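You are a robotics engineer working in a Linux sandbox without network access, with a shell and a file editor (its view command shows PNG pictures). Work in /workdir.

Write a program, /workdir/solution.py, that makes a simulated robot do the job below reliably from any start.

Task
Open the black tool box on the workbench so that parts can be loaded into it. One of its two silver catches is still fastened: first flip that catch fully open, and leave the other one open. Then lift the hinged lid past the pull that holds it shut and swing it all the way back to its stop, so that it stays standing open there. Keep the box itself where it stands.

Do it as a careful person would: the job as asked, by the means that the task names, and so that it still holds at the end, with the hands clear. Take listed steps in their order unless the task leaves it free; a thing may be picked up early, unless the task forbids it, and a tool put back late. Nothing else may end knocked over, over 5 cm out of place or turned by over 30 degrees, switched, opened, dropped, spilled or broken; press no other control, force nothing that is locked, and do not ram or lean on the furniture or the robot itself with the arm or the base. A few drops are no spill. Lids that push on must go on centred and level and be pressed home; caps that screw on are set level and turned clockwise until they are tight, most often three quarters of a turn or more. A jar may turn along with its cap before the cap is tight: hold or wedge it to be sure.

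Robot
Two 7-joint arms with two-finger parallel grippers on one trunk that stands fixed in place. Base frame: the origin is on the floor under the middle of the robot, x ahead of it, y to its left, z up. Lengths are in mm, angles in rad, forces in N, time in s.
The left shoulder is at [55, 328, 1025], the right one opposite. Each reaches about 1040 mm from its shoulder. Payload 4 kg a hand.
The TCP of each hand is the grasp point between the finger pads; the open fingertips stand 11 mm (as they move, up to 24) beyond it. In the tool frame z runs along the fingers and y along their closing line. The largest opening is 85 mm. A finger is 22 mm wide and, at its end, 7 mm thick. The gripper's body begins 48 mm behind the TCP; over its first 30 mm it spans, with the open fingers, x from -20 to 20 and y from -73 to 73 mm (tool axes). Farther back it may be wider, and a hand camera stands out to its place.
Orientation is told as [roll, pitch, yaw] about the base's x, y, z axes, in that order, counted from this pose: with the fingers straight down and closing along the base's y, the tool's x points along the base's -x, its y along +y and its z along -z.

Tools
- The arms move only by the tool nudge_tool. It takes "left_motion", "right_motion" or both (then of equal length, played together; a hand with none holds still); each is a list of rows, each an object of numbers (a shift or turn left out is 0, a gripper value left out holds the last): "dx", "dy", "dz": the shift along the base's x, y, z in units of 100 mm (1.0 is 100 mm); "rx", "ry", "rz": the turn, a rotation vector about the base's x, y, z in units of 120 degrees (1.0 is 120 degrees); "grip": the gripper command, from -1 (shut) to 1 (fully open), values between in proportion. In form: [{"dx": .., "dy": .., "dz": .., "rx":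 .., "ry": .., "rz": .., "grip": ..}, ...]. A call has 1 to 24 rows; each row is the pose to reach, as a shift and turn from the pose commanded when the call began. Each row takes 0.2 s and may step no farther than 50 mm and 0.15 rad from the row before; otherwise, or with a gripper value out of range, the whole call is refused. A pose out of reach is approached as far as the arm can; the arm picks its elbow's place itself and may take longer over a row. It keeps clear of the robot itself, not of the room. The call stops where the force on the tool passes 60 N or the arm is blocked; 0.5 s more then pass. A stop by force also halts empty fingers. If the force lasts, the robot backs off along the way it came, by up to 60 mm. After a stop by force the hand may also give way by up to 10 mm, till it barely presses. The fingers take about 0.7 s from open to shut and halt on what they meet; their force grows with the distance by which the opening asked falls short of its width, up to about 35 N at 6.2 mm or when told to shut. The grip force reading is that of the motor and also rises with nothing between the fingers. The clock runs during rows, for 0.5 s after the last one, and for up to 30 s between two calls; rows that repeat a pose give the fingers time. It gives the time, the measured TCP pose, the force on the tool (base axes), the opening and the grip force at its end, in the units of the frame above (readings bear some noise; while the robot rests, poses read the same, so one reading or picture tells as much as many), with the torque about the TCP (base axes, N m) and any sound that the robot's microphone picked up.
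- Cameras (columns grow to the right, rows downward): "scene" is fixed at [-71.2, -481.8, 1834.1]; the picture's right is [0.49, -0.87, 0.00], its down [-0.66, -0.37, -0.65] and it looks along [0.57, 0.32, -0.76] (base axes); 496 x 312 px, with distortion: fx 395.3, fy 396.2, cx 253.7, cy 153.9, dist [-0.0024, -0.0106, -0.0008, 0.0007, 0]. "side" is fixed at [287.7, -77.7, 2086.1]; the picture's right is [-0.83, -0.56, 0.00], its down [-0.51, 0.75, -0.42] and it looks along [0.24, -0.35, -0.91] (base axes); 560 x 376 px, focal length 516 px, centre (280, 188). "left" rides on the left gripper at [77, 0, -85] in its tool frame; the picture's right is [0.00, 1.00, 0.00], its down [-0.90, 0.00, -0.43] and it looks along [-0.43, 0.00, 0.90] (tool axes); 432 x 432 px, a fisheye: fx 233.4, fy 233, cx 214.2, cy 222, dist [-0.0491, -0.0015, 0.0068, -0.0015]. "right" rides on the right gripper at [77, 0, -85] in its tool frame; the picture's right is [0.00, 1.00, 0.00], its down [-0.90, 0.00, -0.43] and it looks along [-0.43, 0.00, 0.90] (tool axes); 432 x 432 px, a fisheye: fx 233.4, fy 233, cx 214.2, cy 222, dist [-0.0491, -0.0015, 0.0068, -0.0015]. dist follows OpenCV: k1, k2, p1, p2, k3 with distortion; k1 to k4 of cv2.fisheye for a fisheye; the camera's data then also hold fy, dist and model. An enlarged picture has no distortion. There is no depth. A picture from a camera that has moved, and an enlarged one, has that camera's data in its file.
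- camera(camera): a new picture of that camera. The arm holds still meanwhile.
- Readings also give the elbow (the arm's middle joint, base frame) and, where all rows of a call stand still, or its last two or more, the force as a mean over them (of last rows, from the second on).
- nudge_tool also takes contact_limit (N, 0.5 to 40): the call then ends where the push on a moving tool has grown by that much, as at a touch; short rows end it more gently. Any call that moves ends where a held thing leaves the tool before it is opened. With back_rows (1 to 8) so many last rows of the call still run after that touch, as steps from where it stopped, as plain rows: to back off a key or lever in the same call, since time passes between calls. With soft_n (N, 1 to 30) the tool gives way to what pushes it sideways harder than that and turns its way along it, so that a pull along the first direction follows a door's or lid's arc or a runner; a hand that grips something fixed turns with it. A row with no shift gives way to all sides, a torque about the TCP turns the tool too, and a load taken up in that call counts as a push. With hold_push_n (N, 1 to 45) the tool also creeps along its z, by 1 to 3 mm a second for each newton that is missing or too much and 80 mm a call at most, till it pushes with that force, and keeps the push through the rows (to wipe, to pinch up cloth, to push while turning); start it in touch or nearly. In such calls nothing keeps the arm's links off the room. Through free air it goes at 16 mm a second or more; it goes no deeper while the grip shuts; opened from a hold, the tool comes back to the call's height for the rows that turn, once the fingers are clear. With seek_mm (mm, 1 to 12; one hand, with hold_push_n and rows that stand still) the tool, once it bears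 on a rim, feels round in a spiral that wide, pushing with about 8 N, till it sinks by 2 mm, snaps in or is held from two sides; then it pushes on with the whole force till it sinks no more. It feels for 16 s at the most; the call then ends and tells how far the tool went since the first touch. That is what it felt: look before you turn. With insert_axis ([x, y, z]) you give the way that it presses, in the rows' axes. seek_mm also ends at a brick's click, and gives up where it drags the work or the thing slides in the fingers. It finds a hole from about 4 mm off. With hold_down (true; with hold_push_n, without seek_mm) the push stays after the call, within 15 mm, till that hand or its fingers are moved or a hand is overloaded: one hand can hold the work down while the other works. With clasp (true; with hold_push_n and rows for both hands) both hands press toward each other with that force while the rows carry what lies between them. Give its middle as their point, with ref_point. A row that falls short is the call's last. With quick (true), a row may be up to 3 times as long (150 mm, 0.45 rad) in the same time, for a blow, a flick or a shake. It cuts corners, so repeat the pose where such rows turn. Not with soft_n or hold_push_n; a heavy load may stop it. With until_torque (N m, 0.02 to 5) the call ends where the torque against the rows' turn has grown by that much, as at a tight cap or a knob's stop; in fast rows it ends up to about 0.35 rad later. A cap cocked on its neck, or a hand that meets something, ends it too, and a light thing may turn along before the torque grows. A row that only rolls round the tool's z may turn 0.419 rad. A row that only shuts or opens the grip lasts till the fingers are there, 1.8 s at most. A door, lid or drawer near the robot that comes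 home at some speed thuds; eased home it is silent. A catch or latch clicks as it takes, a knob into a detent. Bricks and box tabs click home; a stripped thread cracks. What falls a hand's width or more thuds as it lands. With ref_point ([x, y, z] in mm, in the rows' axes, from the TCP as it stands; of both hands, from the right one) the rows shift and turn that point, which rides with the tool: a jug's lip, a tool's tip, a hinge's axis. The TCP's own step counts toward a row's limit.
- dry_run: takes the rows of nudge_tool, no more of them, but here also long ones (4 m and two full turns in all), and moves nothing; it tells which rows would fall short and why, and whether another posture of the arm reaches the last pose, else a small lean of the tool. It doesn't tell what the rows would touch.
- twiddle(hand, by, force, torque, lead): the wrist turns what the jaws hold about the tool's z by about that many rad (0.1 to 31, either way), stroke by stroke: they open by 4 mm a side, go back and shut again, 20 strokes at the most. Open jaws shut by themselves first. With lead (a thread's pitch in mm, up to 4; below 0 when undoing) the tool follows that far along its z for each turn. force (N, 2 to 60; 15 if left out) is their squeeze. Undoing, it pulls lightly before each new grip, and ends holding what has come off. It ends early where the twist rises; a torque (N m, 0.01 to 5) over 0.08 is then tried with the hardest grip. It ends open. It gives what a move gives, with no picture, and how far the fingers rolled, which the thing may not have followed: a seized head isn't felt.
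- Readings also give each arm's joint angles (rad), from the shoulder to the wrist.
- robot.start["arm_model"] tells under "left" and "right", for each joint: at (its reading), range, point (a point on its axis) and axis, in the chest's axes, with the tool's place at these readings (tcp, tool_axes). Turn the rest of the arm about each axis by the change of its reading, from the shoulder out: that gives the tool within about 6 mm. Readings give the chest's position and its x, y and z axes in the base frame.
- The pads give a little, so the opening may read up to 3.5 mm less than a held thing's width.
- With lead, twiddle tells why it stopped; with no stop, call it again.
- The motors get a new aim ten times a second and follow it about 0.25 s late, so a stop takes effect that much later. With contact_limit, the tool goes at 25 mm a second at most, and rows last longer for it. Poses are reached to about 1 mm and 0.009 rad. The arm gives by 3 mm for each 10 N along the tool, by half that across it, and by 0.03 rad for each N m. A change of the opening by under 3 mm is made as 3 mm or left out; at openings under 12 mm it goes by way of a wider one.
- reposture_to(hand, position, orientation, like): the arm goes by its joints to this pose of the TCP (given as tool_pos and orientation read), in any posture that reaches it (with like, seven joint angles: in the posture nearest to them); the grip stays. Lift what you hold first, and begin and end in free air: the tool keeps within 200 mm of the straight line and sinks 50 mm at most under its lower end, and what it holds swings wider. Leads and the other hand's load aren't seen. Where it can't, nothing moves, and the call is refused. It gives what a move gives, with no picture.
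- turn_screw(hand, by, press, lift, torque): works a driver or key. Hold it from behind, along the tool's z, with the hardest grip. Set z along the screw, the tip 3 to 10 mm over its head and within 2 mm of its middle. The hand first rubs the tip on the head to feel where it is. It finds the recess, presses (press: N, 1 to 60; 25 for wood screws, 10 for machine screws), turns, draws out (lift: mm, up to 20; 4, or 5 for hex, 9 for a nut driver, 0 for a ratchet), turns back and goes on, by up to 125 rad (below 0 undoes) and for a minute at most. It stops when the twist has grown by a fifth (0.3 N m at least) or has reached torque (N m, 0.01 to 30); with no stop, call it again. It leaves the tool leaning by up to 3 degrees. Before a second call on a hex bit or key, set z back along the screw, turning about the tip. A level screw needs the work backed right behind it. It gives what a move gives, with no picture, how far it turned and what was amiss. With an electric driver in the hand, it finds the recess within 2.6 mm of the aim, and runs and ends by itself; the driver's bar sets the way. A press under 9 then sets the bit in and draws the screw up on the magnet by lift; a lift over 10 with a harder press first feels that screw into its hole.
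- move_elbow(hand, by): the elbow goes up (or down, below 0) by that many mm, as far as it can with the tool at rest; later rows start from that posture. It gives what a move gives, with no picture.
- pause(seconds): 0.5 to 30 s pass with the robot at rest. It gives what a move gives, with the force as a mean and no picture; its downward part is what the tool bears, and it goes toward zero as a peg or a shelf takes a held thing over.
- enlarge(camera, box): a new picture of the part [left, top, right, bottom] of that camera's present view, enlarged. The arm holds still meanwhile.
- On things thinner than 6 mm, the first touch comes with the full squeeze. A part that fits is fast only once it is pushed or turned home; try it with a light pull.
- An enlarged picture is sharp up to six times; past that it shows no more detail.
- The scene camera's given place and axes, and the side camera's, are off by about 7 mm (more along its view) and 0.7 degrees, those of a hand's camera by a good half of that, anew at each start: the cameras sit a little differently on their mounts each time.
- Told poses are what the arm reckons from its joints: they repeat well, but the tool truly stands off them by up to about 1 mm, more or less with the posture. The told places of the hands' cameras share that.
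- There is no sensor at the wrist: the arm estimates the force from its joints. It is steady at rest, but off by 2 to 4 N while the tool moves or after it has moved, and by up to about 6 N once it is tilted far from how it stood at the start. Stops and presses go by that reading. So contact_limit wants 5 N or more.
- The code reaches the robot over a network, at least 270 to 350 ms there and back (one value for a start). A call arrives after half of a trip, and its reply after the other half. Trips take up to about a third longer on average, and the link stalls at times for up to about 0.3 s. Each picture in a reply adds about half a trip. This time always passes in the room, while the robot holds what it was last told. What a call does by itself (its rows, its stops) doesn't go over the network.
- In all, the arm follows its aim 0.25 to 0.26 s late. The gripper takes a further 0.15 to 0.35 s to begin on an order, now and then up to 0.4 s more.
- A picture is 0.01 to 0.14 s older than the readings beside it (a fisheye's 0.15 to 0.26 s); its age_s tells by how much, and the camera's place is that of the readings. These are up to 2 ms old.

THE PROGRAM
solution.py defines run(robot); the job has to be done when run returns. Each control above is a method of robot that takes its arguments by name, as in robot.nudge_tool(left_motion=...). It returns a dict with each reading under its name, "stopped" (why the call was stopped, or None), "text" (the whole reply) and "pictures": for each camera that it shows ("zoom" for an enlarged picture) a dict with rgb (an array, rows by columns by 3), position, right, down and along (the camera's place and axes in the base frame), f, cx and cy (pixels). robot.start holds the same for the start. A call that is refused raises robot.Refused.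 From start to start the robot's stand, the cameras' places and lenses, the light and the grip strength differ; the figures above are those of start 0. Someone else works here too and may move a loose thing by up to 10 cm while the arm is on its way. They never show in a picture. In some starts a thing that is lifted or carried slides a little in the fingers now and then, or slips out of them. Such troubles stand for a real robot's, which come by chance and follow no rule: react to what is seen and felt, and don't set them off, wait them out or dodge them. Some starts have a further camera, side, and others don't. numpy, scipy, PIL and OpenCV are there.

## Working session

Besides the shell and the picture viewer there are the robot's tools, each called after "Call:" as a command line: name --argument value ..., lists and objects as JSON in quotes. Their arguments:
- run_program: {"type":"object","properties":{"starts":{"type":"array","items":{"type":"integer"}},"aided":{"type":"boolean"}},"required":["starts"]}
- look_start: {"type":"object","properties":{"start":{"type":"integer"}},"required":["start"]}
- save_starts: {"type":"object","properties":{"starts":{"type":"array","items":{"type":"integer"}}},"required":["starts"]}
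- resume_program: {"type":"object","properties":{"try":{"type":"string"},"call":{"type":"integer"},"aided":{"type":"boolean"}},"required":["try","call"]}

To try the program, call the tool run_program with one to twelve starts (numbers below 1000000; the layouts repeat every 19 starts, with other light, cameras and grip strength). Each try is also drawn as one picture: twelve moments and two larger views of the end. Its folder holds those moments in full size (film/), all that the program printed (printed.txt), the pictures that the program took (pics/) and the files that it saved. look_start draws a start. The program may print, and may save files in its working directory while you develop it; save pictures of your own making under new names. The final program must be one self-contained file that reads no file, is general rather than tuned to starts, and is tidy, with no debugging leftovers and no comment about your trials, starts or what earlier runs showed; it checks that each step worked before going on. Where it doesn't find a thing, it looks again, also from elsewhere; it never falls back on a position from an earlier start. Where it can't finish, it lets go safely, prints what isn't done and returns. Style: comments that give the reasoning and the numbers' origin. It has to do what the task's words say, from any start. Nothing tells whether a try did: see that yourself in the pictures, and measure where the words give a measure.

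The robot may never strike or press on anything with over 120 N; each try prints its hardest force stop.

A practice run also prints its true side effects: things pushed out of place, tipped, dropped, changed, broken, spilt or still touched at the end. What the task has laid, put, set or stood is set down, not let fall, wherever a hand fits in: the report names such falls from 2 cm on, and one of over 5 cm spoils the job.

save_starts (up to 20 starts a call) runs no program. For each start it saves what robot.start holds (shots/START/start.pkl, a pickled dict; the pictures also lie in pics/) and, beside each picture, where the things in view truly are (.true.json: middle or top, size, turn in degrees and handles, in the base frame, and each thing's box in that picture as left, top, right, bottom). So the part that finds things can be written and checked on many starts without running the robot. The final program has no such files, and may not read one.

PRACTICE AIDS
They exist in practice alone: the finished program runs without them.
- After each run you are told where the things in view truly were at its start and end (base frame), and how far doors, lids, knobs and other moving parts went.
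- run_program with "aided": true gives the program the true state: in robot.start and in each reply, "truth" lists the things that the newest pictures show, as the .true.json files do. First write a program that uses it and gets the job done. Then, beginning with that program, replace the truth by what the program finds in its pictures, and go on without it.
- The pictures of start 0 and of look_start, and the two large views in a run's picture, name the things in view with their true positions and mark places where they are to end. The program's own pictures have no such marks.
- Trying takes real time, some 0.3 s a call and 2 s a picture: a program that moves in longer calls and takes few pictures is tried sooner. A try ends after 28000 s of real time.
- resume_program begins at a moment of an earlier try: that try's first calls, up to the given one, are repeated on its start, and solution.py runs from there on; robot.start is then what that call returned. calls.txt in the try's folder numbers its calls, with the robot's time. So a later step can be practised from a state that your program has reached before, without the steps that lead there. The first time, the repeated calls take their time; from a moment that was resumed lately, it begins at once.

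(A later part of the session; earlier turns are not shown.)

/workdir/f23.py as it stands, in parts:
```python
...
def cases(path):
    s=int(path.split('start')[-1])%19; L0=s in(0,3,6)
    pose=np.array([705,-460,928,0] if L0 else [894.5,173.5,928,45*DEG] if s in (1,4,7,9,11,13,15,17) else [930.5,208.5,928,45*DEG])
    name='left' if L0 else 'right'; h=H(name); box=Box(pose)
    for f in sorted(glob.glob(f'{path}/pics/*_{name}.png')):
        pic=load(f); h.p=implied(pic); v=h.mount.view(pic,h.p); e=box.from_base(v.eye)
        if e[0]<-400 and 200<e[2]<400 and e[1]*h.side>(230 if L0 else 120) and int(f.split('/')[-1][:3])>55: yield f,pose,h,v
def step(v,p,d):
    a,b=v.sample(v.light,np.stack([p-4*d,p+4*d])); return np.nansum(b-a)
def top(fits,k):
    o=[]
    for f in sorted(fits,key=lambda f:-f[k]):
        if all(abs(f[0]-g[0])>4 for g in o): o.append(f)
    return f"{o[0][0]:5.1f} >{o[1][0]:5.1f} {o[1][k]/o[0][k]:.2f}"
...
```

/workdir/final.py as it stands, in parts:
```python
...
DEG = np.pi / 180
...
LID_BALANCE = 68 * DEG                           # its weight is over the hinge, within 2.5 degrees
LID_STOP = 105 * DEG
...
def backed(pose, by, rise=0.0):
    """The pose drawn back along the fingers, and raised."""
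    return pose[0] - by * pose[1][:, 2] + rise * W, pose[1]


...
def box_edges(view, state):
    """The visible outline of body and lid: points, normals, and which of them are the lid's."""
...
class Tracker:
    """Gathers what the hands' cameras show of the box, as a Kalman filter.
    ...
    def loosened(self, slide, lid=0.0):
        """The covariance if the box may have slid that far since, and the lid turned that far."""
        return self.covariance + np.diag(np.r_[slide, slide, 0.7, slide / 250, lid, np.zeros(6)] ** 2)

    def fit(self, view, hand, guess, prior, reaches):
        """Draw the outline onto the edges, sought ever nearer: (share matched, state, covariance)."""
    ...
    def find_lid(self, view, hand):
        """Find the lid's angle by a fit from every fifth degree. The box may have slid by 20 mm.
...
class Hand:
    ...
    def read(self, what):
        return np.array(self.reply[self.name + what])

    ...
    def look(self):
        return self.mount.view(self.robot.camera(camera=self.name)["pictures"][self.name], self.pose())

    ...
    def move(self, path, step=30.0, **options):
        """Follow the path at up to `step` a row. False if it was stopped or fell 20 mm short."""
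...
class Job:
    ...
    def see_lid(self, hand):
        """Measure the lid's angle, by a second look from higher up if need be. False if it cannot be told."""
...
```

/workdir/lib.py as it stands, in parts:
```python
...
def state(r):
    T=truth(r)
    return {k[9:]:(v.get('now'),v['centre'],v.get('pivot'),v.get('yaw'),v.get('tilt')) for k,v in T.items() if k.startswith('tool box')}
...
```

```bash
cd /workdir && cat -n final.py | sed -n 500,1000p
```

```text
   500	            slopes = np.zeros((len(points), 11))
   501	            slopes[:, :5] = np.column_stack([normals, moment @ W, on_lid * (moment @ turn(W, state[3]) @ V)])
   502	            slopes[:, tilt] = -np.cross(points - position, normals) @ axes
   503	            slopes /= pixel[:, None]
   504	            step, covariance = robust_step(slopes, offsets, reach / 2.5, guess - state, prior)
   505	            state += step
   506	        matched = np.sum(np.abs(offsets - slopes @ step) < 1.5)
   507	        return matched / max(len(points), self.ENOUGH), state, covariance
   508	
   509	    def accept(self, needed, share, state, covariance):
   510	        if share > needed:
   511	            self.state, self.covariance = state, covariance
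   512	        return share > needed
   513	
   514	    def find_box(self, view, hand, needed=0.6):
   515	        """Find the shut box where it was, or up to 120 mm from there, as someone may have moved it.
   516	
   517	        An outline that has only slipped along the box's length still matches on about half its way,
   518	        so a larger share is needed.
   519	        """
   520	        guess = np.r_[self.state[:4], 0, self.state[5:]]
   521	        kept = self.fit(view, hand, guess, self.loosened(1), (6, 4, 3, 2))
   522	        rise = 40 if self.covariance[2, 2] > 5 ** 2 else 0
   523	        found = search_near([view], self.box.to_base(BOX_MIDDLE), guess[3], 120, rise)[1]
   524	        moved = self.fit(view, hand, np.r_[found, guess[4:]], self.loosened(30), (12, 8, 5, 3, 2))
   525	        return self.accept(needed, *(moved if moved[0] > kept[0] + 0.1 else kept))
   526	
   527	    def find_lid(self, view, hand):
   528	        """Find the lid's angle by a fit from every fifth degree. The box may have slid by 20 mm.
   529	
   530	        An arm may hide a third of the outline, so a match on half of it will do.
   531	        """
   532	        prior, fits = self.loosened(20, 5 * DEG), []
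   533	        for angle in np.linspace(0, LID_STOP, 22):
   534	            guess = np.r_[self.state[:4], angle, self.state[5:]]
   535	            share, state, covariance = self.fit(view, hand, guess, prior, (25, 18, 12, 8, 5, 3, 2))
   536	            if share:
   537	                # A fit may also settle on the rim's inner edges, but the step in light is smaller there.
   538	                points, normals, _ = box_edges(view, state)
   539	                inner, outer = view.sample(view.light, np.stack([points - 4 * normals, points + 4 * normals]))
   540	                fits.append((share * np.nansum(outer - inner) / len(points), share, state, covariance))
   541	        return bool(fits) and self.accept(0.5, *max(fits, key=lambda entry: entry[0])[1:])
   542	
   543	    def gap_shows(self, view, side):
   544	        """Whether the lid is ajar, seen on that half of the box. From the front, its outline hardly tells."""
   545	        # Just over the rim, the gap has a fifth of the light of the wall under it, and a shut lid has
   546	        # about as much as that wall. The lower quartile leaves out the catches and other bright spots.
   547	        strip = self.box.to_base(block((FRONT,), side * np.arange(40, 181, 5), span(10, 4)))
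   548	        colours = view.sample(view.rgb, np.stack([strip + 20 * W, strip - 20 * W]))
   549	        over, under = np.nanpercentile(colours.mean(-1), 25, axis=1)
   550	        return over < 0.45 * under
   551	
   552	    def catch_angle(self, view, side):
   553	        """How far that catch of the shut box is open, in a survey view."""
   554	        box, pivot = self.box, CATCH_PIVOT * [1, side, 1]
   555	        # Fastened, its silver hook lies on the lid and is about three times as bright as the lid.
   556	        spots = (block((5, 9, 13), across, (CATCH_LENGTH,)) for across in (span(12, 6), (-36, -30, 30, 36)))
   557	        hook, beside = (view.sample(view.light, box.to_base(pivot + points)[None]) for points in spots)
   558	        if np.median(hook) > 1.7 * np.median(beside):
   559	            return 0.0
   560	
   561	        # Else its edges tell. It mirrors the room, so any change of colour across them counts.
   562	        marks = np.vstack([points for points, _ in CATCH_EDGES])
   563	        runs = np.vstack([np.tile(way, (len(points), 1)) for points, way in CATCH_EDGES])
   564	        doubt = block(span(2, 1), span(2, 1), (0,)) @ box.axes.T
   565	
   566	        def merit(angle):
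   567	            axes = box.axes @ turn(V, -angle)
   568	            points = box.to_base(pivot) + marks @ axes.T
   569	            across = 2 * unit(np.cross(runs @ axes.T, points - view.eye))
   570	            one, other = (view.sample(view.rgb, points + doubt[:, None] + s * across) for s in (-1, 1))
   571	            change = np.nan_to_num(np.linalg.norm(one - other, axis=-1))
   572	            return (change / (change + 25)).mean(1).max()
   573	
   574	        return max(np.linspace(0, CATCH_STOP, 31), key=merit)
   575	
   576	
   577	# ---------------------------------------------------------------------------------------- arms
   578	
   579	class Kinematics:
   580	    """An arm's joints as the robot describes them. Works on many postures (rows of q) at once."""
   581	
   582	    def __init__(self, start, name):
   583	        model = start["arm_model"][name]
   584	        chest, axes = np.array(start["chest position"]), np.array(start["chest axes"])
   585	        self.at, self.limits = np.array(model["at"]), np.array(model["range"])
   586	        self.points = chest + np.array(model["point"]) @ axes
   587	        self.axes = unit(np.array(model["axis"]) @ axes)
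   588	        self.tcp = chest + np.array(model["tcp"]) @ axes
   589	        self.tool = (np.array(model["tool_axes"]) @ axes).T
   590	
   591	    def forward(self, q):
   592	        """The TCP, the tool's axes, and a point and the axis of each joint."""
   593	        r, t = np.tile(np.eye(3), (len(q), 1, 1)), np.zeros((len(q), 3))
   594	        points, axes = [], []
   595	        for i in range(7):
   596	            points.append(r @ self.points[i] + t)
   597	            axes.append(r @ self.axes[i])
   598	            r = r @ turn(self.axes[i], q[:, i, None] - self.at[i])
   599	            t = points[-1] - r @ self.points[i]
   600	        return r @ self.tcp + t, r @ self.tool, np.stack(points, 1), np.stack(axes, 1)
   601	
   602	    def solve(self, pose, q, steps):
   603	        """Damped least squares toward the pose: postures, errors (300 mm count as 1 rad), joints."""
   604	        for _ in range(steps):
   605	            tcp, r, points, axes = self.forward(q)
   606	            error = np.hstack([(pose[0] - tcp) / 300, rotvec(pose[1] @ r.transpose(0, 2, 1))])
   607	            slopes = np.concatenate([np.cross(axes, tcp[:, None] - points) / 300, axes], 2)
   608	            normal = slopes.transpose(0, 2, 1) @ slopes + 0.002 * np.eye(6)
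   609	            dq = (slopes @ np.linalg.solve(normal, error[..., None]))[..., 0]
   610	            dq /= np.maximum(1, np.abs(dq).max(1, keepdims=True) / 0.4)
   611	            q = np.clip(q + dq, *self.limits.T)
   612	        return q, np.linalg.norm(error, axis=1), points
   613	
   614	    def rate(self, box, route, present):
   615	        """The postures from which the arm can follow the route, best first, and the best one's cost."""
   616	        poses = box.place(route)
   617	        poses = poses[:1] + subdivide(poses[0], poses[1:], 40, 0.15)
   618	        seeds = np.random.default_rng(0).uniform(*(0.7 * self.limits.T), (80, 7))
   619	        first, error, _ = self.solve(poses[0], seeds, 30)
   620	        first = q = first[error < 0.003]
   621	        if not len(first):
   622	            return first, np.inf
   623	        worst, travel = np.zeros(len(q)), np.zeros(len(q))
   624	        for pose in poses:
   625	            last = q
   626	            q, error, points = self.solve(pose, q, 4)
   627	            travel += np.abs(q - last).sum(1)
   628	            # Stay off the joints' limits and off a straight elbow.
   629	            margin = np.minimum(q - self.limits[:, 0], self.limits[:, 1] - q)
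   630	            margin[:, 3] = np.minimum(margin[:, 3], q[:, 3] - 0.3)
   631	            cost = 4 * np.exp(-margin / 0.2).sum(1) + np.where(error > 0.01, np.inf, 0)
   632	            # The robot does not keep its links off the room. So keep the elbow high, and the forearm
   633	            # 130 mm from the space round the box where tools stand, up to 240 mm high.
   634	            shoulder, elbow, wrist = points[:, 1], points[:, 3], points[:, 5]
   635	            cost += np.maximum(0, shoulder[:, 2] + 250 - elbow[:, 2]) / 100
   636	            limb = box.from_base(np.linspace(elbow, wrist, 5))
   637	            room = np.max([-340 - limb[..., 0], 330 - np.abs(limb[..., 1]), limb[..., 2] - BENCH - 240], 0)
   638	            cost += np.maximum(0, 130 - room.min(0)) / 25
   639	            worst = np.maximum(worst, cost)
   640	        total = worst + 0.15 * (travel + np.abs(first - present)[:, :6].sum(1))
   641	        return first[np.argsort(total)[:np.isfinite(total).sum()]], total.min()
   642	
   643	
   644	class Hand:
   645	    """One arm with its gripper and camera. Poses are in the base frame."""
   646	
   647	    def __init__(self, robot, name):
   648	        self.robot, self.name, self.side = robot, name, SIDE[name]
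   649	        self.kinematics = Kinematics(robot.start, name)
   650	        self.mount = Mount()
   651	        self.mount.learn(robot.start["pictures"][name])
   652	        self.reply = robot.start
   653	        self.aim = self.home = self.pose()  # aim is the pose last commanded, which rows count from
   654	        self.home_joints = self.read("_joint angles")
   655	
   656	    def read(self, what):
   657	        return np.array(self.reply[self.name + what])
   658	
   659	    def pose(self):
   660	        axes = Rotation.from_euler("xyz", self.read("_orientation")).as_matrix() @ TOOL_DOWN
   661	        return self.read("_tool_pos"), axes
   662	
   663	    def look(self):
   664	        return self.mount.view(self.robot.camera(camera=self.name)["pictures"][self.name], self.pose())
   665	
   666	    def rows(self, poses, **extra):
   667	        rows = []
   668	        for p, r in poses:
   669	            values = np.r_[(p - self.aim[0]) / 100, rotvec(r @ self.aim[1].T) / (120 * DEG)]
   670	            rows.append(dict(zip(("dx", "dy", "dz", "rx", "ry", "rz"), values.tolist()), **extra))
   671	        return {self.name + "_motion": rows}
   672	
   673	    def move(self, path, step=30.0, **options):
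   674	        """Follow the path at up to `step` a row. False if it was stopped or fell 20 mm short."""
   675	        poses = subdivide(self.aim, path, step, min(0.12, step / 60))
   676	        for i in range(0, len(poses), 24):
   677	            part = poses[i:i + 24]
   678	            self.reply = self.robot.nudge_tool(**self.rows(part), **options)
   679	            if not self.arrived(part[-1]):
   680	                return False
   681	        return True
   682	
   683	    def arrived(self, pose):
   684	        there = not self.reply["stopped"] and np.linalg.norm(self.pose()[0] - pose[0]) < 20
   685	        self.aim = pose if there else self.pose()
   686	        return there
   687	
   688	    def grip(self, gap):
   689	        """Ask for that opening and give the one reached."""
   690	        self.reply = self.robot.nudge_tool(**self.rows([self.aim] * 3, grip=2 * gap / OPEN - 1))
   691	        return float(self.read("_finger_gap"))
   692	
   693	    def take_posture(self, pose, postures):
   694	        """Go to the pose in the best of the postures, or in a lesser one where that is refused."""
   695	        orientation = Rotation.from_matrix(pose[1] @ TOOL_DOWN).as_euler("xyz")
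   696	        for joints in postures[::1 + len(postures) // 8]:
   697	            try:
   698	                self.reply = self.robot.reposture_to(hand=self.name, position=pose[0].tolist(),
   699	                                                     orientation=orientation.tolist(), like=joints.tolist())
   700	            except self.robot.Refused:
   701	                continue
   702	            return self.arrived(pose)
   703	        return self.move([pose])
   704	
   705	    def rise(self):
   706	        """Go up to 1250 mm, out of the other arm's way and well above a bench and what is on it."""
   707	        position, axes = self.aim
   708	        self.move([(np.r_[position[:2], max(position[2], 1250)], axes)])
   709	        self.home, self.home_joints = self.aim, self.read("_joint angles")
   710	
   711	    def at_home(self):
   712	        return np.linalg.norm(self.aim[0] - self.home[0]) < 1
   713	
   714	    def go_home(self):
   715	        return self.at_home() or self.take_posture(self.home, [self.home_joints])
   716	
   717	
   718	class Plan:
   719	    """The cheapest of the options by which a hand could do a step, and the postures for it."""
   720	
   721	    def __init__(self, hand, box, options):
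   722	        present = hand.read("_joint angles")
   723	        rated = [(*hand.kinematics.rate(box, moves.route, present), moves) for moves in options]
   724	        self.postures, self.cost, self.moves = min(rated, key=lambda entry: entry[1])
   725	        self.hand, self.box = hand, box
   726	
   727	    def begin(self):
   728	        far = self.box.place([self.moves.far])[0]
   729	        return np.isfinite(self.cost) and self.hand.take_posture(far, self.postures)
   730	
   731	
   732	# ------------------------------------------------------------------------------------- the job
   733	
   734	class Job:
   735	    """The steps. Whether it works or not, each one ends with the hands open and in free air."""
   736	
   737	    def __init__(self, robot):
   738	        self.robot = robot
   739	        self.hands = [Hand(robot, name) for name in SIDE]
   740	        self.tracker = None
   741	
   742	    def go(self, hand, *path, **options):
   743	        """Move along a path in the box frame, by what is known of the box now."""
   744	        return hand.move(self.tracker.box.place(path), **options)
   745	
   746	    def begin_alone(self, box, options):
   747	        """Bring the better placed hand to its far pose, the other one home. Gives its plan, or None."""
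   748	        plan, unused = sorted((Plan(hand, box, options) for hand in self.hands), key=lambda p: p.cost)
   749	        return plan if unused.hand.go_home() and plan.begin() else None
   750	
   751	    def room_views(self):
   752	        """Sets of views to search: the fixed cameras', then the hands' own, ahead and to the sides."""
   753	        fixed = [name for name in ("scene", "side") if name in self.robot.start["pictures"]]
   754	        for hand in self.hands:
   755	            hand.go_home()
   756	        yield [View(self.robot.camera(camera=name)["pictures"][name]) for name in fixed]
   757	        for bearing in np.array([0, -45, 45]) * DEG:
   758	            # A survey of a box imagined high over the bench shows the bench from 400 mm outward.
   759	            imagined = Box([800 * np.cos(bearing), 800 * np.sin(bearing), 1100, bearing])
   760	            plan = self.begin_alone(imagined, [SurveyMoves(imagined)])
   761	            if plan:
   762	                yield [plan.hand.look()]
   763	
   764	    def survey(self):
   765	        """Look at the shut box where it is thought to be. Gives the view, or None if it is not there."""
   766	        plan = self.begin_alone(self.tracker.box, [SurveyMoves(self.tracker.box)])
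   767	        if plan:
   768	            view = plan.hand.look()
   769	            # All of the outline is in view here, so more of it has to match.
   770	            if self.tracker.find_box(view, plan.hand, needed=0.7):
   771	                return view
   772	        return None
   773	
   774	    def find_box(self):
   775	        """A survey view of the box, after a search of the room if need be."""
   776	        view = self.tracker and self.survey()
   777	        if view:
   778	            return view
   779	        for views in self.room_views():
   780	            merit, pose = search_room(views)
   781	            # The box's outline has a contrast of about 0.3.
   782	            if merit > 0.15:
   783	                self.tracker = Tracker(pose)
   784	                view = self.survey()
   785	                if view:
   786	                    return view
   787	        raise Unfinished("I cannot find the tool box, or cannot get to it")
   788	
   789	    def approach(self, plan):
   790	        """Go from far to near, with a look at each stage. False, and back at far, if the plan is stale."""
   791	        hand, moves = plan.hand, plan.moves
   792	        way_back = []
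   793	        for stage in (moves.far, moves.mid, moves.near):
   794	            fine = self.go(hand, stage, contact_limit=TOUCH)
   795	            # From near, too little of the outline may be in the picture to go by.
   796	            fine = fine and (self.tracker.find_box(hand.look(), hand) or stage is moves.near)
   797	            # The stages leave 20 mm of room or more, so a smaller shift is simply followed.
   798	            if not fine or self.tracker.box.distance(plan.box) > 20:
   799	                hand.move(way_back)
   800	                return False
   801	            way_back.insert(0, hand.aim)
   802	        return self.go(hand, moves.near)
   803	
   804	    def flip_catch(self, side, angle):
   805	        """True if the catch stayed in the fingers all the way to its stop."""
   806	        # The nearer the catch is to the shoulder, the more steeply the fingers have to come down on it.
   807	        options = [CatchMoves(side, pitch * DEG, angle) for pitch in (38, 45, 55, 65, 80)]
   808	        plan = self.begin_alone(self.tracker.box, options)
   809	        if not plan or not self.approach(plan):
   810	            return False
   811	        hand, moves = plan.hand, plan.moves
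   812	
   813	        def holds():  # the opening may read up to 3.5 mm under the width
   814	            return abs(hand.grip(0) - CATCH_WIDTH) < 5
   815	
   816	        hand.grip(CATCH_WIDTH + 20)
   817	        flipped = (self.go(hand, moves.grasp, step=8, contact_limit=TOUCH) and holds()
   818	                   and self.go(hand, *moves.arc, step=8) and holds())
   819	        hand.grip(CATCH_WIDTH + 26)
   820	        hand.move([moves.off(hand.aim)], step=10)
   821	        hand.grip(OPEN)
   822	        self.go(hand, moves.mid, moves.far)
   823	        return flipped
   824	
   825	    def open_catches(self):
   826	        """Flip what is not open, till a survey shows both catches open."""
   827	        doubtful = None  # a catch that was not held to its stop
   828	        for tries_left in range(TRIES, -1, -1):
   829	            view = self.find_box()
   830	            angles = {side: self.tracker.catch_angle(view, side) for side in SIDE.values()}
   831	            side = min(angles, key=angles.get)
   832	            # From above, an open catch's angle shows to about 8 degrees; the fingers tell the rest.
   833	            if angles[side] > CATCH_STOP - 12 * DEG:
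   834	                if not doubtful:
   835	                    return
   836	                side = doubtful
   837	            if tries_left:
   838	                doubtful = None if self.flip_catch(side, angles[side]) else side
   839	        raise Unfinished("a catch is not fully open, so I left the lid shut")
   840	
   841	    def see_lid(self, hand):
   842	        """Measure the lid's angle, by a second look from higher up if need be. False if it cannot be told."""
   843	        stand = hand.aim
   844	        found = self.tracker.find_lid(hand.look(), hand)
   845	        if not found:
   846	            found = hand.move([backed(stand, 0, 60)]) and self.tracker.find_lid(hand.look(), hand)
   847	            hand.move([stand])
   848	        return found
   849	
   850	    def check_lid(self, hand):
   851	        """Measure the lid's angle while no hand is on it. Without that, nothing more can be done safely."""
   852	        if not self.see_lid(hand):
   853	            raise Unfinished("the catches are open, but I cannot see how the lid stands")
   854	
   855	    def share_out(self, deeper):
   856	        """Plans for the lifter and the carrier. Each comes from its own side, so the arms do not cross."""
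   857	        box, pairs = self.tracker.box, []
   858	        for lifter, carrier in (self.hands, self.hands[::-1]):
   859	            lips = [LipMoves(lifter.side, yaw * DEG, deeper) for yaw in (0, 15, 30)]
   860	            # The rim is free 160 mm from the middle, outside a catch, and at 62, between it and the lip.
   861	            lids = [LidMoves(carrier.side, along, yaw * DEG)
   862	                    for along, yaw in ((160, 0), (160, 12), (160, 25), (62, 12), (62, 25))]
   863	            pairs.append((Plan(lifter, box, lips), Plan(carrier, box, lids)))
   864	        return min(pairs, key=lambda pair: pair[0].cost + pair[1].cost)
   865	
   866	    def raise_lid(self, lifting, carrying):
   867	        """Lift the lid past its pull and hand it over. True if it then lies on the carrier's finger."""
   868	        lifter, lip, carrier, lid = lifting.hand, lifting.moves, carrying.hand, carrying.moves
   869	        # The hand that is still in front of the box makes room first.
   870	        ready = all(plan.begin() for plan in sorted((lifting, carrying), key=lambda p: p.hand.at_home()))
   871	        if not (ready and self.tracker.find_box(carrier.look(), carrier) and self.approach(lifting)):
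   872	            return False
   873	
   874	        lifter.grip(0)
   875	        way_out = [lip.near]
   876	        if self.go(lifter, lip.under, step=5, contact_limit=TOUCH):
   877	            way_out = [lip.under, lip.near]
   878	            if self.go(lifter, *lip.arc, step=4) and self.tracker.gap_shows(carrier.look(), carrier.side):
   879	                # Six degrees more take the lip 20 mm off the lifter's tip.
   880	                if (self.go(carrier, lid.near) and self.go(carrier, lid.inside, step=8, contact_limit=TOUCH)
   881	                        and self.go(carrier, *lid.push(LID_AJAR, LID_AJAR + 6 * DEG), step=4)):
   882	                    self.go(lifter, lip.clear, step=10)
   883	                    self.go(lifter, lip.park)
   884	                    lifter.grip(OPEN)
   885	                    if self.tracker.gap_shows(lifter.look(), lifter.side):
   886	                        return True
   887	                    self.lower_lid(carrier, lid, LID_AJAR)
   888	                    return False
   889	                self.go(carrier, lid.near, lid.far, step=10)
   890	        self.go(lifter, *way_out, step=4)
   891	        self.go(lifter, lip.mid, lip.far)
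   892	        lifter.grip(OPEN)
   893	        return False
   894	
   895	    def lower_lid(self, carrier, lid, angle):
   896	        """Sink the finger to 5 degrees, where it still fits, and draw it out: a lid on it is let down."""
   897	        way_down = lid.push(angle, 5 * DEG)
   898	        self.go(carrier, *way_down, backed(way_down[-1], 70), step=8)
   899	        self.go(carrier, lid.far)
   900	
   901	    def balance_lid(self, carrier, lid, watcher):
   902	        """Push the lid up till it stays by itself, else let it down. Ends with its angle measured."""
   903	        start = LID_AJAR + 6 * DEG
   904	        for top in LID_BALANCE + np.arange(TRIES) * 2 * DEG:
   905	            if not self.go(carrier, *lid.push(start, top), step=8):
   906	                break
   907	            # The finger goes back along the rim's arc, so a lid that follows rests where it did before.
   908	            start = top - 10 * DEG
   909	            self.go(carrier, *lid.push(top, start), step=8)
   910	            if not (self.see_lid(watcher) and self.tracker.lid_is_up):
   911	                break
   912	            if self.tracker.lid > top - 5 * DEG:
   913	                return
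   914	        self.lower_lid(carrier, lid, start)
   915	        self.check_lid(watcher)
   916	
   917	    def lay_lid_back(self, carrier, lid, watcher):
   918	        """Carry the standing lid to its stop and take the hand away. Ends with its angle measured."""
   919	        angle = self.tracker.lid
   920	        # Farther back than this, it is already sinking to the stop by its own weight.
   921	        if angle < LID_BALANCE + 6 * DEG:
   922	            grasp = lid.astride(angle)
   923	            if (self.go(carrier, backed(grasp, 40), step=10)
   924	                    and self.go(carrier, grasp, step=8, contact_limit=TOUCH)):
   925	                carrier.grip(20)
   926	                # The wall is 4 mm thick; empty fingers read 0.
   927	                if 1 < carrier.grip(0) < 10:
   928	                    self.go(carrier, *lid.carry(angle), step=8)
   929	                carrier.grip(40)
   930	            carrier.move([backed(carrier.aim, 100)], step=15)
   931	            carrier.grip(OPEN)
   932	        self.go(carrier, lid.away)
   933	        self.check_lid(watcher)
   934	
   935	    def open_lid(self):
   936	        """Open the shut lid; start over, from a new survey, where it stays shut or is let down again."""
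   937	        for attempt in range(TRIES):
   938	            if attempt:
   939	                self.open_catches()
   940	            # If the tip slipped off the lip, it goes 2 mm deeper the next time.
   941	            lifting, carrying = self.share_out(2.0 * attempt)
   942	            if not self.raise_lid(lifting, carrying):
   943	                continue
   944	            team = carrying.hand, carrying.moves, lifting.hand
   945	            self.balance_lid(*team)
   946	            for _ in range(TRIES):
   947	                if self.tracker.lid_is_up:
   948	                    self.lay_lid_back(*team)
   949	                # From the side, the angle shows to about a degree.
   950	                if self.tracker.lid > LID_STOP - 3 * DEG:
   951	                    return
   952	            if self.tracker.lid_is_up:
   953	                raise Unfinished("the lid is up, but not at its stop")
   954	        raise Unfinished("the catches are open, but the lid is still shut")
   955	
   956	
   957	def run(robot):
   958	    job = Job(robot)
   959	    try:
   960	        for hand in job.hands:
   961	            hand.rise()
   962	        job.open_catches()
   963	        job.open_lid()
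   964	    except Unfinished as reason:
   965	        print(f"Not done: {reason}.")
   966	    else:
   967	        print(f"Done: both catches are open and the lid stands at {job.tracker.lid / DEG:.0f} degrees.")
```

```bash
cd /workdir && cat f23.py; cat log_tail.py; cat truth_tail.py; ls runs | tail -40
```

```text
exec(open('final.py').read()+open('dl.py').read())
import sys,json,glob
from PIL import Image
class H:
    def __init__(s,n): s.side=SIDE[n]; s.mount=Mount()
    def pose(s): return s.p
def load(f):
    pic=json.load(open(f[:-4]+'.json')); pic['rgb']=np.array(Image.open(f).convert('RGB')); return pic
def cases(path):
    s=int(path.split('start')[-1])%19; L0=s in(0,3,6)
    pose=np.array([705,-460,928,0] if L0 else [894.5,173.5,928,45*DEG] if s in (1,4,7,9,11,13,15,17) else [930.5,208.5,928,45*DEG])
    name='left' if L0 else 'right'; h=H(name); box=Box(pose)
    for f in sorted(glob.glob(f'{path}/pics/*_{name}.png')):
        pic=load(f); h.p=implied(pic); v=h.mount.view(pic,h.p); e=box.from_base(v.eye)
        if e[0]<-400 and 200<e[2]<400 and e[1]*h.side>(230 if L0 else 120) and int(f.split('/')[-1][:3])>55: yield f,pose,h,v
def step(v,p,d):
    a,b=v.sample(v.light,np.stack([p-4*d,p+4*d])); return np.nansum(b-a)
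def top(fits,k):
    o=[]
    for f in sorted(fits,key=lambda f:-f[k]):
        if all(abs(f[0]-g[0])>4 for g in o): o.append(f)
    return f"{o[0][0]:5.1f} >{o[1][0]:5.1f} {o[1][k]/o[0][k]:.2f}"
if __name__=='__main__':
  for path in sys.argv[1:]:
    for f,pose,h,v in cases(path):
        T=Tracker(pose); T.covariance[:4,:4]/=400; prior=T.loosened(20,5*DEG); fits=[]
        for a in np.linspace(0,LID_STOP,22):
            sh,st,_=T.fit(v,h,np.r_[pose,a,np.zeros(6)],prior,(25,18,12,8,5,3,2))
            if not sh: continue
            p,n,_=box_edges(v,st); b=Box(st); R=b.axes@turn(V,st[4])
            rim=b.origin+block((FRONT,),span(180,7.5),(0,))@R.T
            e=step(v,p,n); r=step(v,rim,R@W)
            fits.append((st[4]/DEG,sh*e/len(p),sh*(e+r)/len(p),sh*(e+2*r)/len(p)))
        print(path[5:],f.split('/')[-1][:3],' | '.join(top(fits,k) for k in (1,2,3)),flush=True)


import sys as _sys
LOG = open('log.txt', 'w')
def _log(*a):
    print(*a, file=LOG, flush=True)
def _wrap(cls, name, show):
    f = getattr(cls, name)
    def g(self, *a, **k):
        r = f(self, *a, **k)
        _log(name, show(self, r, *a, **k))
        return r
    setattr(cls, name, g)
np.set_printoptions(precision=1, suppress=True, linewidth=200)
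_wrap(Tracker, 'accept', lambda s, r, n, sh, st, c: f"{_sys._getframe(2).f_code.co_name} {r} {sh:.2f} {st[:3]} yaw {st[3]/DEG:.1f} lid {st[4]/DEG:.1f}")
_wrap(Tracker, 'catch_angle', lambda s, r, v, side: f"{side} {r/DEG:.0f}")
_wrap(Hand, 'grip', lambda s, r, g: f"{s.name} {g} -> {r} t={s.reply['time_s']}")
_wrap(Hand, 'move', lambda s, r, path, **k: f"{s.name} {r} {s.pose()[0]} off {s.pose()[0]-path[-1][0] if len(path) else ''} F {s.read('_force')} {s.reply.get('stopped')} {[l for l in s.reply.get('text','').split(chr(10)) if 'sound' in l or 'hear' in l]}")
_wrap(Plan, 'begin', lambda s, r: f"{s.hand.name} {type(s.moves).__name__} {r} cost {s.cost:.1f} n={len(s.postures)}")
_sr = search_room
def search_room(v):
    r = _sr(v); _log('search_room', len(v), round(float(r[0]), 2), r[1]); return r

import pickle
JOINTS = []
def _things(r):
    t = r.get('truth') or []
    if isinstance(t, dict): t = t.get('things', t)
    return {x['name']: x for x in t}
def _state(r):
    T = _things(r)
    return {k: (T[n]['now'], T[n].get('pivot')) for k, n in (('C', 'tool box right catch'), ('L', 'tool box lid')) if n in T}
def _rec(s, r, *a, **k):
    JOINTS.append((s.name, s.read('_joint angles'), s.reply['time_s'])); pickle.dump(JOINTS, open('joints.pkl', 'wb'))
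    return '      TRUTH %s' % _state(s.reply)
_wrap(Hand, 'move', _rec); _wrap(Hand, 'grip', _rec); _wrap(Hand, 'take_posture', _rec)
010_start19
010_start20
010_start21
011_start0
011_start1
011_start2
012_start3
012_start4
012_start5
013_start3
013_start4
013_start5
014_start1
015_start1
016_start1
017_start1
018_start0
018_start3
018_start6
019_start0
019_start6
020_start3
020_start7
020_start8
021_start3
021_start7
021_start8
022_start120
022_start137
022_start22
022_start23
022_start24
022_start25
022_start26
022_start27
022_start41
022_start48
022_start63
022_start85
023_start22
```

```bash
cd /workdir && ls -la runs/023_start22 runs/023_start22/pics | head -60; cat runs/023_start22/printed.txt; tail -40 runs/023_start22/calls.txt | cut -c1-200; cat runs/023_start22/log.txt 2>/dev/null | cut -c1-220 | tail -50
```

```text
runs/023_start22:
total 1464
drwxr-xr-x  4 agent agent    4096 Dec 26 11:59 .
drwxr-xr-x 57 agent agent    4096 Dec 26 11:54 ..
-rw-r--r--  1 agent agent    1132 Jan  1  1970 calls.txt
drwxr-xr-x  2 agent agent    4096 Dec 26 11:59 film
-rw-r--r--  1 agent agent 1406758 Jan  1  1970 film.png
-rw-r--r--  1 agent agent    3895 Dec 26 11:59 joints.pkl
-rw-r--r--  1 agent agent    7089 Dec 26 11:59 log.txt
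drwxr-xr-x  2 agent agent    4096 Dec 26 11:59 pics
-rw-r--r--  1 agent agent      63 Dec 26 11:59 printed.txt
-rw-r--r--  1 agent agent   50062 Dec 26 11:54 solution.py

runs/023_start22/pics:
total 5124
drwxr-xr-x 2 agent agent   4096 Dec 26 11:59 .
drwxr-xr-x 4 agent agent   4096 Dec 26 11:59 ..
-rw-r--r-- 1 agent agent    272 Jan  1  1970 000_left.json
-rw-r--r-- 1 agent agent 245845 Jan  1  1970 000_left.png
-rw-r--r-- 1 agent agent    273 Jan  1  1970 000_right.json
-rw-r--r-- 1 agent agent 234158 Jan  1  1970 000_right.png
-rw-r--r-- 1 agent agent    279 Jan  1  1970 000_scene.json
-rw-r--r-- 1 agent agent 238853 Jan  1  1970 000_scene.png
-rw-r--r-- 1 agent agent    196 Jan  1  1970 000_side.json
-rw-r--r-- 1 agent agent 307967 Jan  1  1970 000_side.png
-rw-r--r-- 1 agent agent    279 Jan  1  1970 003_scene.json
-rw-r--r-- 1 agent agent 238690 Jan  1  1970 003_scene.png
-rw-r--r-- 1 agent agent    196 Jan  1  1970 004_side.json
-rw-r--r-- 1 agent agent 308127 Jan  1  1970 004_side.png
-rw-r--r-- 1 agent agent    276 Jan  1  1970 007_right.json
-rw-r--r-- 1 agent agent 234135 Jan  1  1970 007_right.png
-rw-r--r-- 1 agent agent    273 Jan  1  1970 011_right.json
-rw-r--r-- 1 agent agent 234199 Jan  1  1970 011_right.png
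-rw-r--r-- 1 agent agent    273 Jan  1  1970 014_right.json
-rw-r--r-- 1 agent agent 230585 Jan  1  1970 014_right.png
-rw-r--r-- 1 agent agent    276 Jan  1  1970 016_right.json
-rw-r--r-- 1 agent agent 227039 Jan  1  1970 016_right.png
-rw-r--r-- 1 agent agent    275 Jan  1  1970 034_right.json
-rw-r--r-- 1 agent agent 238177 Jan  1  1970 034_right.png
-rw-r--r-- 1 agent agent    274 Jan  1  1970 039_right.json
-rw-r--r-- 1 agent agent 235211 Jan  1  1970 039_right.png
-rw-r--r-- 1 agent agent    277 Jan  1  1970 041_left.json
-rw-r--r-- 1 agent agent 273672 Jan  1  1970 041_left.png
-rw-r--r-- 1 agent agent    279 Jan  1  1970 044_left.json
-rw-r--r-- 1 agent agent 270023 Jan  1  1970 044_left.png
-rw-r--r-- 1 agent agent    278 Jan  1  1970 047_left.json
-rw-r--r-- 1 agent agent 255784 Jan  1  1970 047_left.png
-rw-r--r-- 1 agent agent    274 Jan  1  1970 053_right.json
-rw-r--r-- 1 agent agent 231305 Jan  1  1970 053_right.png
-rw-r--r-- 1 agent agent    277 Jan  1  1970 063_left.json
-rw-r--r-- 1 agent agent 270989 Jan  1  1970 063_left.png
-rw-r--r-- 1 agent agent    277 Jan  1  1970 068_left.json
-rw-r--r-- 1 agent agent 275607 Jan  1  1970 068_left.png
-rw-r--r-- 1 agent agent    277 Jan  1  1970 072_left.json
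-rw-r--r-- 1 agent agent 275104 Jan  1  1970 072_left.png
-rw-r--r-- 1 agent agent    277 Jan  1  1970 074_left.json
-rw-r--r-- 1 agent agent 274602 Jan  1  1970 074_left.png
Done: both catches are open and the lid stands at 105 degrees.
17 51.4 s nudge_tool
18 57.0 s nudge_tool
19 60.4 s nudge_tool
20 61.9 s nudge_tool
21 64.3 s nudge_tool
22 66.6 s nudge_tool
23 68.5 s nudge_tool
24 71.3 s nudge_tool
25 75.5 s reposture_to
26 75.8 s camera
27 84.3 s reposture_to
28 90.6 s reposture_to
29 91.0 s camera
30 92.9 s nudge_tool
31 93.2 s camera
32 99.2 s nudge_tool
33 99.5 s camera
34 105.8 s nudge_tool
35 106.1 s camera
36 108.1 s nudge_tool
37 110.8 s nudge_tool
38 113.0 s nudge_tool
39 116.7 s nudge_tool
40 117.0 s camera
41 120.9 s nudge_tool
42 124.5 s nudge_tool
43 127.4 s nudge_tool
44 129.2 s nudge_tool
45 132.0 s nudge_tool
46 134.4 s nudge_tool
47 134.8 s camera
48 141.2 s nudge_tool
49 144.4 s nudge_tool
50 146.9 s nudge_tool
51 147.2 s camera
52 152.0 s nudge_tool
53 154.6 s nudge_tool
54 154.9 s camera
55 159.9 s nudge_tool
56 160.2 s camera
accept find_box True 0.89 [ 705.6 -460.1  928.2] yaw 0.2 lid 0.0
catch_angle 1 87
catch_angle -1 90
take_posture       TRUTH {'C': (90.0, [488.0, -573.0, 900.0]), 'L': (-0.0, [705.0, -460.0, 928.0])}
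begin right LidMoves True cost 2.8 n=30
take_posture       TRUTH {'C': (90.0, [488.0, -573.0, 900.0]), 'L': (-0.0, [705.0, -460.0, 928.0])}
begin left LipMoves True cost 2.5 n=61
accept find_box True 0.79 [ 705.7 -461.4  928.1] yaw 0.1 lid -0.0
move left True [ 331.4 -352.6 1107. ] off [-0.3  0.4  0.1] F [ 0.2  0.6 -1.8] None []
move       TRUTH {'C': (90.0, [488.0, -573.0, 900.0]), 'L': (-0.0, [705.0, -460.0, 928.0])}
accept find_box True 0.88 [ 705.2 -460.4  928.3] yaw -0.2 lid 0.0
move left True [ 388.8 -385.1 1024.1] off [ 1.1  0.4 -0.2] F [ 0.7 -0.2 -1.7] None []
move       TRUTH {'C': (90.0, [488.0, -573.0, 900.0]), 'L': (-0.0, [705.0, -460.0, 928.0])}
accept find_box True 0.88 [ 705.6 -460.4  928.2] yaw -0.0 lid -0.0
move left True [ 440.5 -418.5  932.8] off [ 0.3  0.2 -0.3] F [-0.5  0.5  0.3] None []
move       TRUTH {'C': (90.0, [488.0, -573.0, 900.0]), 'L': (-0.0, [705.0, -460.0, 928.0])}
accept find_box False 0.53 [ 705.3 -460.5  927.6] yaw -0.1 lid 0.0
move left True [ 440.1 -418.6  933.1] off [-0.1  0.1 -0. ] F [-0.5  0.7  0.3] None []
move       TRUTH {'C': (90.0, [488.0, -573.0, 900.0]), 'L': (-0.0, [705.0, -460.0, 928.0])}
grip left 0 -> 0.0 t=110.8
grip       TRUTH {'C': (90.0, [488.0, -573.0, 900.0]), 'L': (-0.0, [705.0, -460.0, 928.0])}
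move left True [ 468.  -436.6  921.6] off [-0.3 -0.3 -0.1] F [ 0.1  0.2 -0.6] None []
move       TRUTH {'C': (90.0, [488.0, -573.0, 900.0]), 'L': (-0.0, [705.0, -460.0, 928.0])}
move left True [ 472.8 -436.1  972.5] off [-0.8  0.2 -0.7] F [-1.  -0.5 -2.8] None []
move       TRUTH {'C': (90.0, [488.0, -573.0, 900.0]), 'L': (12.3, [705.0, -460.0, 928.0])}
move right True [ 465.8 -548.3 1018.3] off [ 0.1 -0.3  0.3] F [-0.9  1.4 -0.3] None []
move       TRUTH {'C': (90.0, [488.0, -573.0, 900.0]), 'L': (12.2, [705.0, -460.0, 928.0])}
move right True [ 524.9 -518.5  997. ] off [-0.4 -0.   0.7] F [-2.3  0.5 -0.2] None []
move       TRUTH {'C': (90.0, [488.0, -573.0, 900.0]), 'L': (12.2, [705.0, -460.0, 928.0])}
move right True [ 530.9 -519.  1029.1] off [-0.  -0.5 -0.2] F [-0.8  0.5 -3.8] None []
move       TRUTH {'C': (90.0, [488.0, -573.0, 900.0]), 'L': (18.1, [705.0, -460.0, 928.0])}
move left True [ 433.  -410.8  974.3] off [-0.4  0.4 -0.1] F [ 0.1  0.2 -1.1] None []
move       TRUTH {'C': (90.0, [488.0, -573.0, 900.0]), 'L': (18.1, [705.0, -460.0, 928.0])}
move left True [ 331.9 -220.6 1107.2] off [-0.   0.5  0.3] F [ 0.   0.6 -1.3] None []
move       TRUTH {'C': (90.0, [488.0, -573.0, 900.0]), 'L': (18.1, [705.0, -460.0, 928.0])}
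grip left 85.0 -> 85.1 t=134.4
grip       TRUTH {'C': (90.0, [488.0, -573.0, 900.0]), 'L': (18.1, [705.0, -460.0, 928.0])}
move right True [ 650.3 -519.3 1157.3] off [ 0.1 -0.7  0.1] F [-1.5  1.1 -0.9] None []
move       TRUTH {'C': (90.0, [488.0, -573.0, 900.0]), 'L': (68.6, [705.0, -460.0, 928.0])}
move right True [ 617.8 -519.3 1142. ] off [-0.3 -0.7  1.1] F [-0.2  0.2 -0.8] None []
move       TRUTH {'C': (90.0, [488.0, -573.0, 900.0]), 'L': (68.6, [705.0, -460.0, 928.0])}
accept find_lid True 0.76 [ 704.7 -458.8  927.9] yaw 0.1 lid 53.4
move right True [ 655.8 -517.1 1159.6] off [-0.4 -0.   0. ] F [-1.2  0.2 -1.9] None []
move       TRUTH {'C': (90.0, [488.0, -573.0, 900.0]), 'L': (72.0, [705.0, -460.0, 928.0])}
move right True [ 623.5 -518.1 1144.8] off [ 0.  -1.   0.5] F [ 0.1  0.9 -0.4] None []
move       TRUTH {'C': (90.0, [488.0, -573.0, 900.0]), 'L': (105.0, [704.0, -460.0, 928.0])}
accept find_lid True 0.88 [ 704.7 -460.9  927.2] yaw 0.2 lid 104.9
move right True [ 475.5 -665.6 1236.3] off [ 0.8  0.1 -0. ] F [-0.3  1.6 -1.2] None []
move       TRUTH {'C': (90.0, [488.0, -573.0, 900.0]), 'L': (105.0, [704.0, -460.0, 928.0])}
accept find_lid True 0.89 [ 704.9 -461.1  927. ] yaw 0.2 lid 105.0
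```

View /workdir/runs/022_start22/pics/069_left.png

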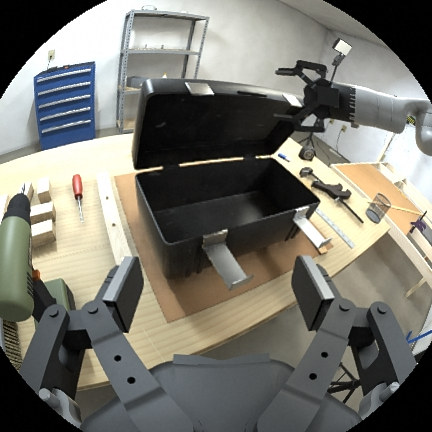

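```bash
cd /workdir && cp final.py final_v3.py && python3 - <<'E'
s=open('final.py').read()
old='''    def find_lid(self, view, hand):
        """Find the lid's angle by a fit from every fifth degree. The box may have slid by 20 mm.

        An arm may hide a third of the outline, so a match on half of it will do.
        """
'''
new='''    def find_lid(self, view, hand, least):
        """Find the lid's angle by a fit from every fifth degree. The box may have slid by 20 mm.

        Under the angle `least` nothing holds the lid up, so there it can only be shut. An arm may hide
        a third of the outline, so a match on half of it will do.
        """
'''
assert old in s; s=s.replace(old,new)
old='''            if share:
                # A fit may also settle on the rim's inner edges, but the step in light is smaller there.
'''
new='''            # Where the front wall shines, the rim passes for the outline, some 15 degrees too low.
            if share and not 5 * DEG < state[4] < least - 2 * DEG:
                # A fit may also settle on the rim's inner edges, but the step in light is smaller there.
'''
assert old in s; s=s.replace(old,new)
old='''    def see_lid(self, hand):
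'''
new='''    def see_lid(self, hand, least):
'''
assert old in s; s=s.replace(old,new)
old='''        found = self.tracker.find_lid(hand.look(), hand)
        if not found:
            found = hand.move([backed(stand, 0, 60)]) and self.tracker.find_lid(hand.look(), hand)
'''
new='''        found = self.tracker.find_lid(hand.look(), hand, least)
        if not found:
            found = hand.move([backed(stand, 0, 60)]) and self.tracker.find_lid(hand.look(), hand, least)
'''
assert old in s; s=s.replace(old,new)
old='''        if not self.see_lid(hand):
'''
new='''        if not self.see_lid(hand, LID_BALANCE - 3 * DEG):
'''
assert old in s; s=s.replace(old,new)
old='''self.see_lid(watcher) and'''
new='''self.see_lid(watcher, start) and'''
assert old in s; s=s.replace(old,new)
open('final.py','w').write(s)
E
cat > f24.py <<'E'
exec(open('f23.py').read().split("if __name__")[0])
from multiprocessing import Pool
def one(path):
    out=[]
    for f,pose,h,v in cases(path):
        T=Tracker(pose); T.covariance[:4,:4]/=400; prior=T.loosened(20,5*DEG); fits=[]
        for a in np.linspace(0,LID_STOP,22):
            sh,st,_=T.fit(v,h,np.r_[pose,a,np.zeros(6)],prior,(25,18,12,8,5,3,2))
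            if not sh: continue
            p,n,_=box_edges(v,st)
            fits.append((st[4]/DEG,sh*step(v,p,n)/len(p),sh))
        ok=[x for x in fits if not 5<x[0]<56]
        b=max(ok,key=lambda x:x[1])
        out.append(f"{path[5:]} {f.split('/')[-1][:3]} all: {top(fits,1)} | limited: {top(ok,1)} share {b[2]:.2f}")
    return out
if __name__=='__main__':
    with Pool(4) as P:
        for o in P.imap(one,sys.argv[1:]): print('\n'.join(o),flush=True)
E
nproc; OMP_NUM_THREADS=1 timeout 550 python3 f24.py runs/022_* runs/023_* runs/010_*
```

```text
2
022_start120 063 all:  10.7 > 19.6 0.94 | limited:  57.1 > 64.5 0.81 share 0.28
022_start120 068 all:  68.8 > 53.1 0.76 | limited:  68.8 > 93.2 0.68 share 0.79
022_start120 081 all: 104.8 > 95.3 0.83 | limited: 104.8 > 95.3 0.83 share 0.90
022_start137 063 all:  17.9 > 24.2 0.77 | limited: 100.9 > 92.7 0.97 share 0.52
022_start137 068 all:  69.8 >106.3 0.90 | limited:  69.8 >106.3 0.90 share 0.69
022_start137 081 all: 105.2 > 93.0 0.83 | limited: 105.2 > 93.0 0.83 share 0.84
022_start22 064 all:  11.3 > 18.4 0.90 | limited:  56.1 > 67.5 0.70 share 0.34
022_start22 069 all:  52.8 > 69.1 0.59 | limited:  69.1 > 79.4 0.99 share 0.64
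022_start22 073 all: 104.8 > 94.5 0.85 | limited: 104.8 > 94.5 0.85 share 0.88
022_start22 075 all: 104.3 > 94.3 0.82 | limited: 104.3 > 94.3 0.82 share 0.89
022_start23 063 all:  18.9 > 24.6 0.73 | limited: 108.9 >100.3 0.99 share 0.47
022_start23 068 all:  69.8 > 53.8 0.78 | limited:  69.8 > 62.7 0.75 share 0.83
022_start23 081 all: 105.2 > 94.6 0.82 | limited: 105.2 > 94.6 0.82 share 0.87
022_start24 063 all:  17.5 > 23.4 0.73 | limited:  66.3 > 61.5 1.00 share 0.43
022_start24 068 all:  68.5 > 84.4 0.78 | limited:  68.5 > 84.4 0.78 share 0.83
022_start24 081 all: 104.4 > 94.7 0.84 | limited: 104.4 > 94.7 0.84 share 0.87
022_start25 063 all:  11.5 > 19.3 0.89 | limited:  59.5 >100.2 0.76 share 0.33
022_start25 068 all:  68.8 > 98.3 0.77 | limited:  68.8 > 98.3 0.77 share 0.74
022_start25 081 all: 104.8 > 94.7 0.84 | limited: 104.8 > 94.7 0.84 share 0.89
022_start26 063 all:  18.5 > 14.3 0.75 | limited: 101.5 > 95.2 0.97 share 0.46
022_start26 068 all:  69.0 >113.4 0.72 | limited:  69.0 >113.4 0.72 share 0.82
022_start26 081 all: 103.9 > 92.7 0.79 | limited: 103.9 > 92.7 0.79 share 0.84
022_start27 063 all:  17.7 > 23.7 0.76 | limited:  86.9 > 92.1 0.96 share 0.55
022_start27 068 all:  68.8 >103.9 0.86 | limited:  68.8 >103.9 0.86 share 0.79
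022_start27 081 all: 104.2 > 87.8 0.80 | limited: 104.2 > 87.8 0.80 share 0.85
022_start41 064 all:   9.8 > 19.8 0.79 | limited: 104.4 > 94.9 0.84 share 0.25
022_start41 069 all:  68.6 > 51.8 0.82 | limited:  68.6 > 92.8 0.75 share 0.71
022_start41 082 all: 104.7 > 95.0 0.82 | limited: 104.7 > 95.0 0.82 share 0.90
022_start48 063 all:  18.1 > 23.7 0.79 | limited: 105.1 > 99.5 1.00 share 0.52
022_start48 068 all:  69.2 >107.3 0.82 | limited:  69.2 >107.3 0.82 share 0.82
022_start48 081 all: 105.2 > 94.0 0.80 | limited: 105.2 > 94.0 0.80 share 0.89
022_start63 063 all:  11.8 > 19.3 0.98 | limited:  59.2 >104.4 0.82 share 0.40
022_start63 068 all:  68.7 > 53.0 0.77 | limited:  68.7 >111.3 0.68 share 0.81
022_start63 081 all: 104.9 > 95.6 0.86 | limited: 104.9 > 95.6 0.86 share 0.90
022_start85 063 all:  17.1 > 23.7 0.74 | limited: 100.6 > 92.7 0.95 share 0.46
022_start85 068 all:  68.5 >102.3 0.80 | limited:  68.5 >102.3 0.80 share 0.77
022_start85 081 all: 104.5 > 93.9 0.83 | limited: 104.5 > 93.9 0.83 share 0.86
023_start22 063 all:  11.7 > 19.0 0.91 | limited:  56.5 > 68.9 0.82 share 0.32
023_start22 068 all:  53.0 > 38.3 0.59 | limited:  69.3 >103.4 0.79 share 0.59
023_start22 072 all: 104.5 > 94.8 0.85 | limited: 104.5 > 94.8 0.85 share 0.86
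023_start22 074 all: 104.6 > 94.8 0.82 | limited: 104.6 > 94.8 0.82 share 0.88
010_start19 064 all:  11.8 > 18.6 0.97 | limited: 104.0 > 59.3 1.00 share 0.34
010_start19 069 all:  69.7 >112.5 0.95 | limited:  69.7 >112.5 0.95 share 0.74
010_start19 082 all: 104.7 > 91.5 0.79 | limited: 104.7 > 91.5 0.79 share 0.88
010_start20 063 all:  18.2 > 24.1 0.72 | limited: 111.3 >100.2 0.90 share 0.51
010_start20 068 all:  69.3 > 83.1 0.79 | limited:  69.3 > 83.1 0.79 share 0.76
010_start20 081 all: 104.8 > 92.2 0.77 | limited: 104.8 > 92.2 0.77 share 0.85
010_start21 063 all:  18.5 > 24.4 0.74 | limited:  88.7 >103.2 0.99 share 0.53
010_start21 068 all:  69.8 >103.5 0.83 | limited:  69.8 >103.5 0.83 share 0.81
010_start21 081 all: 104.3 > 92.7 0.81 | limited: 104.3 > 92.7 0.81 share 0.85
```

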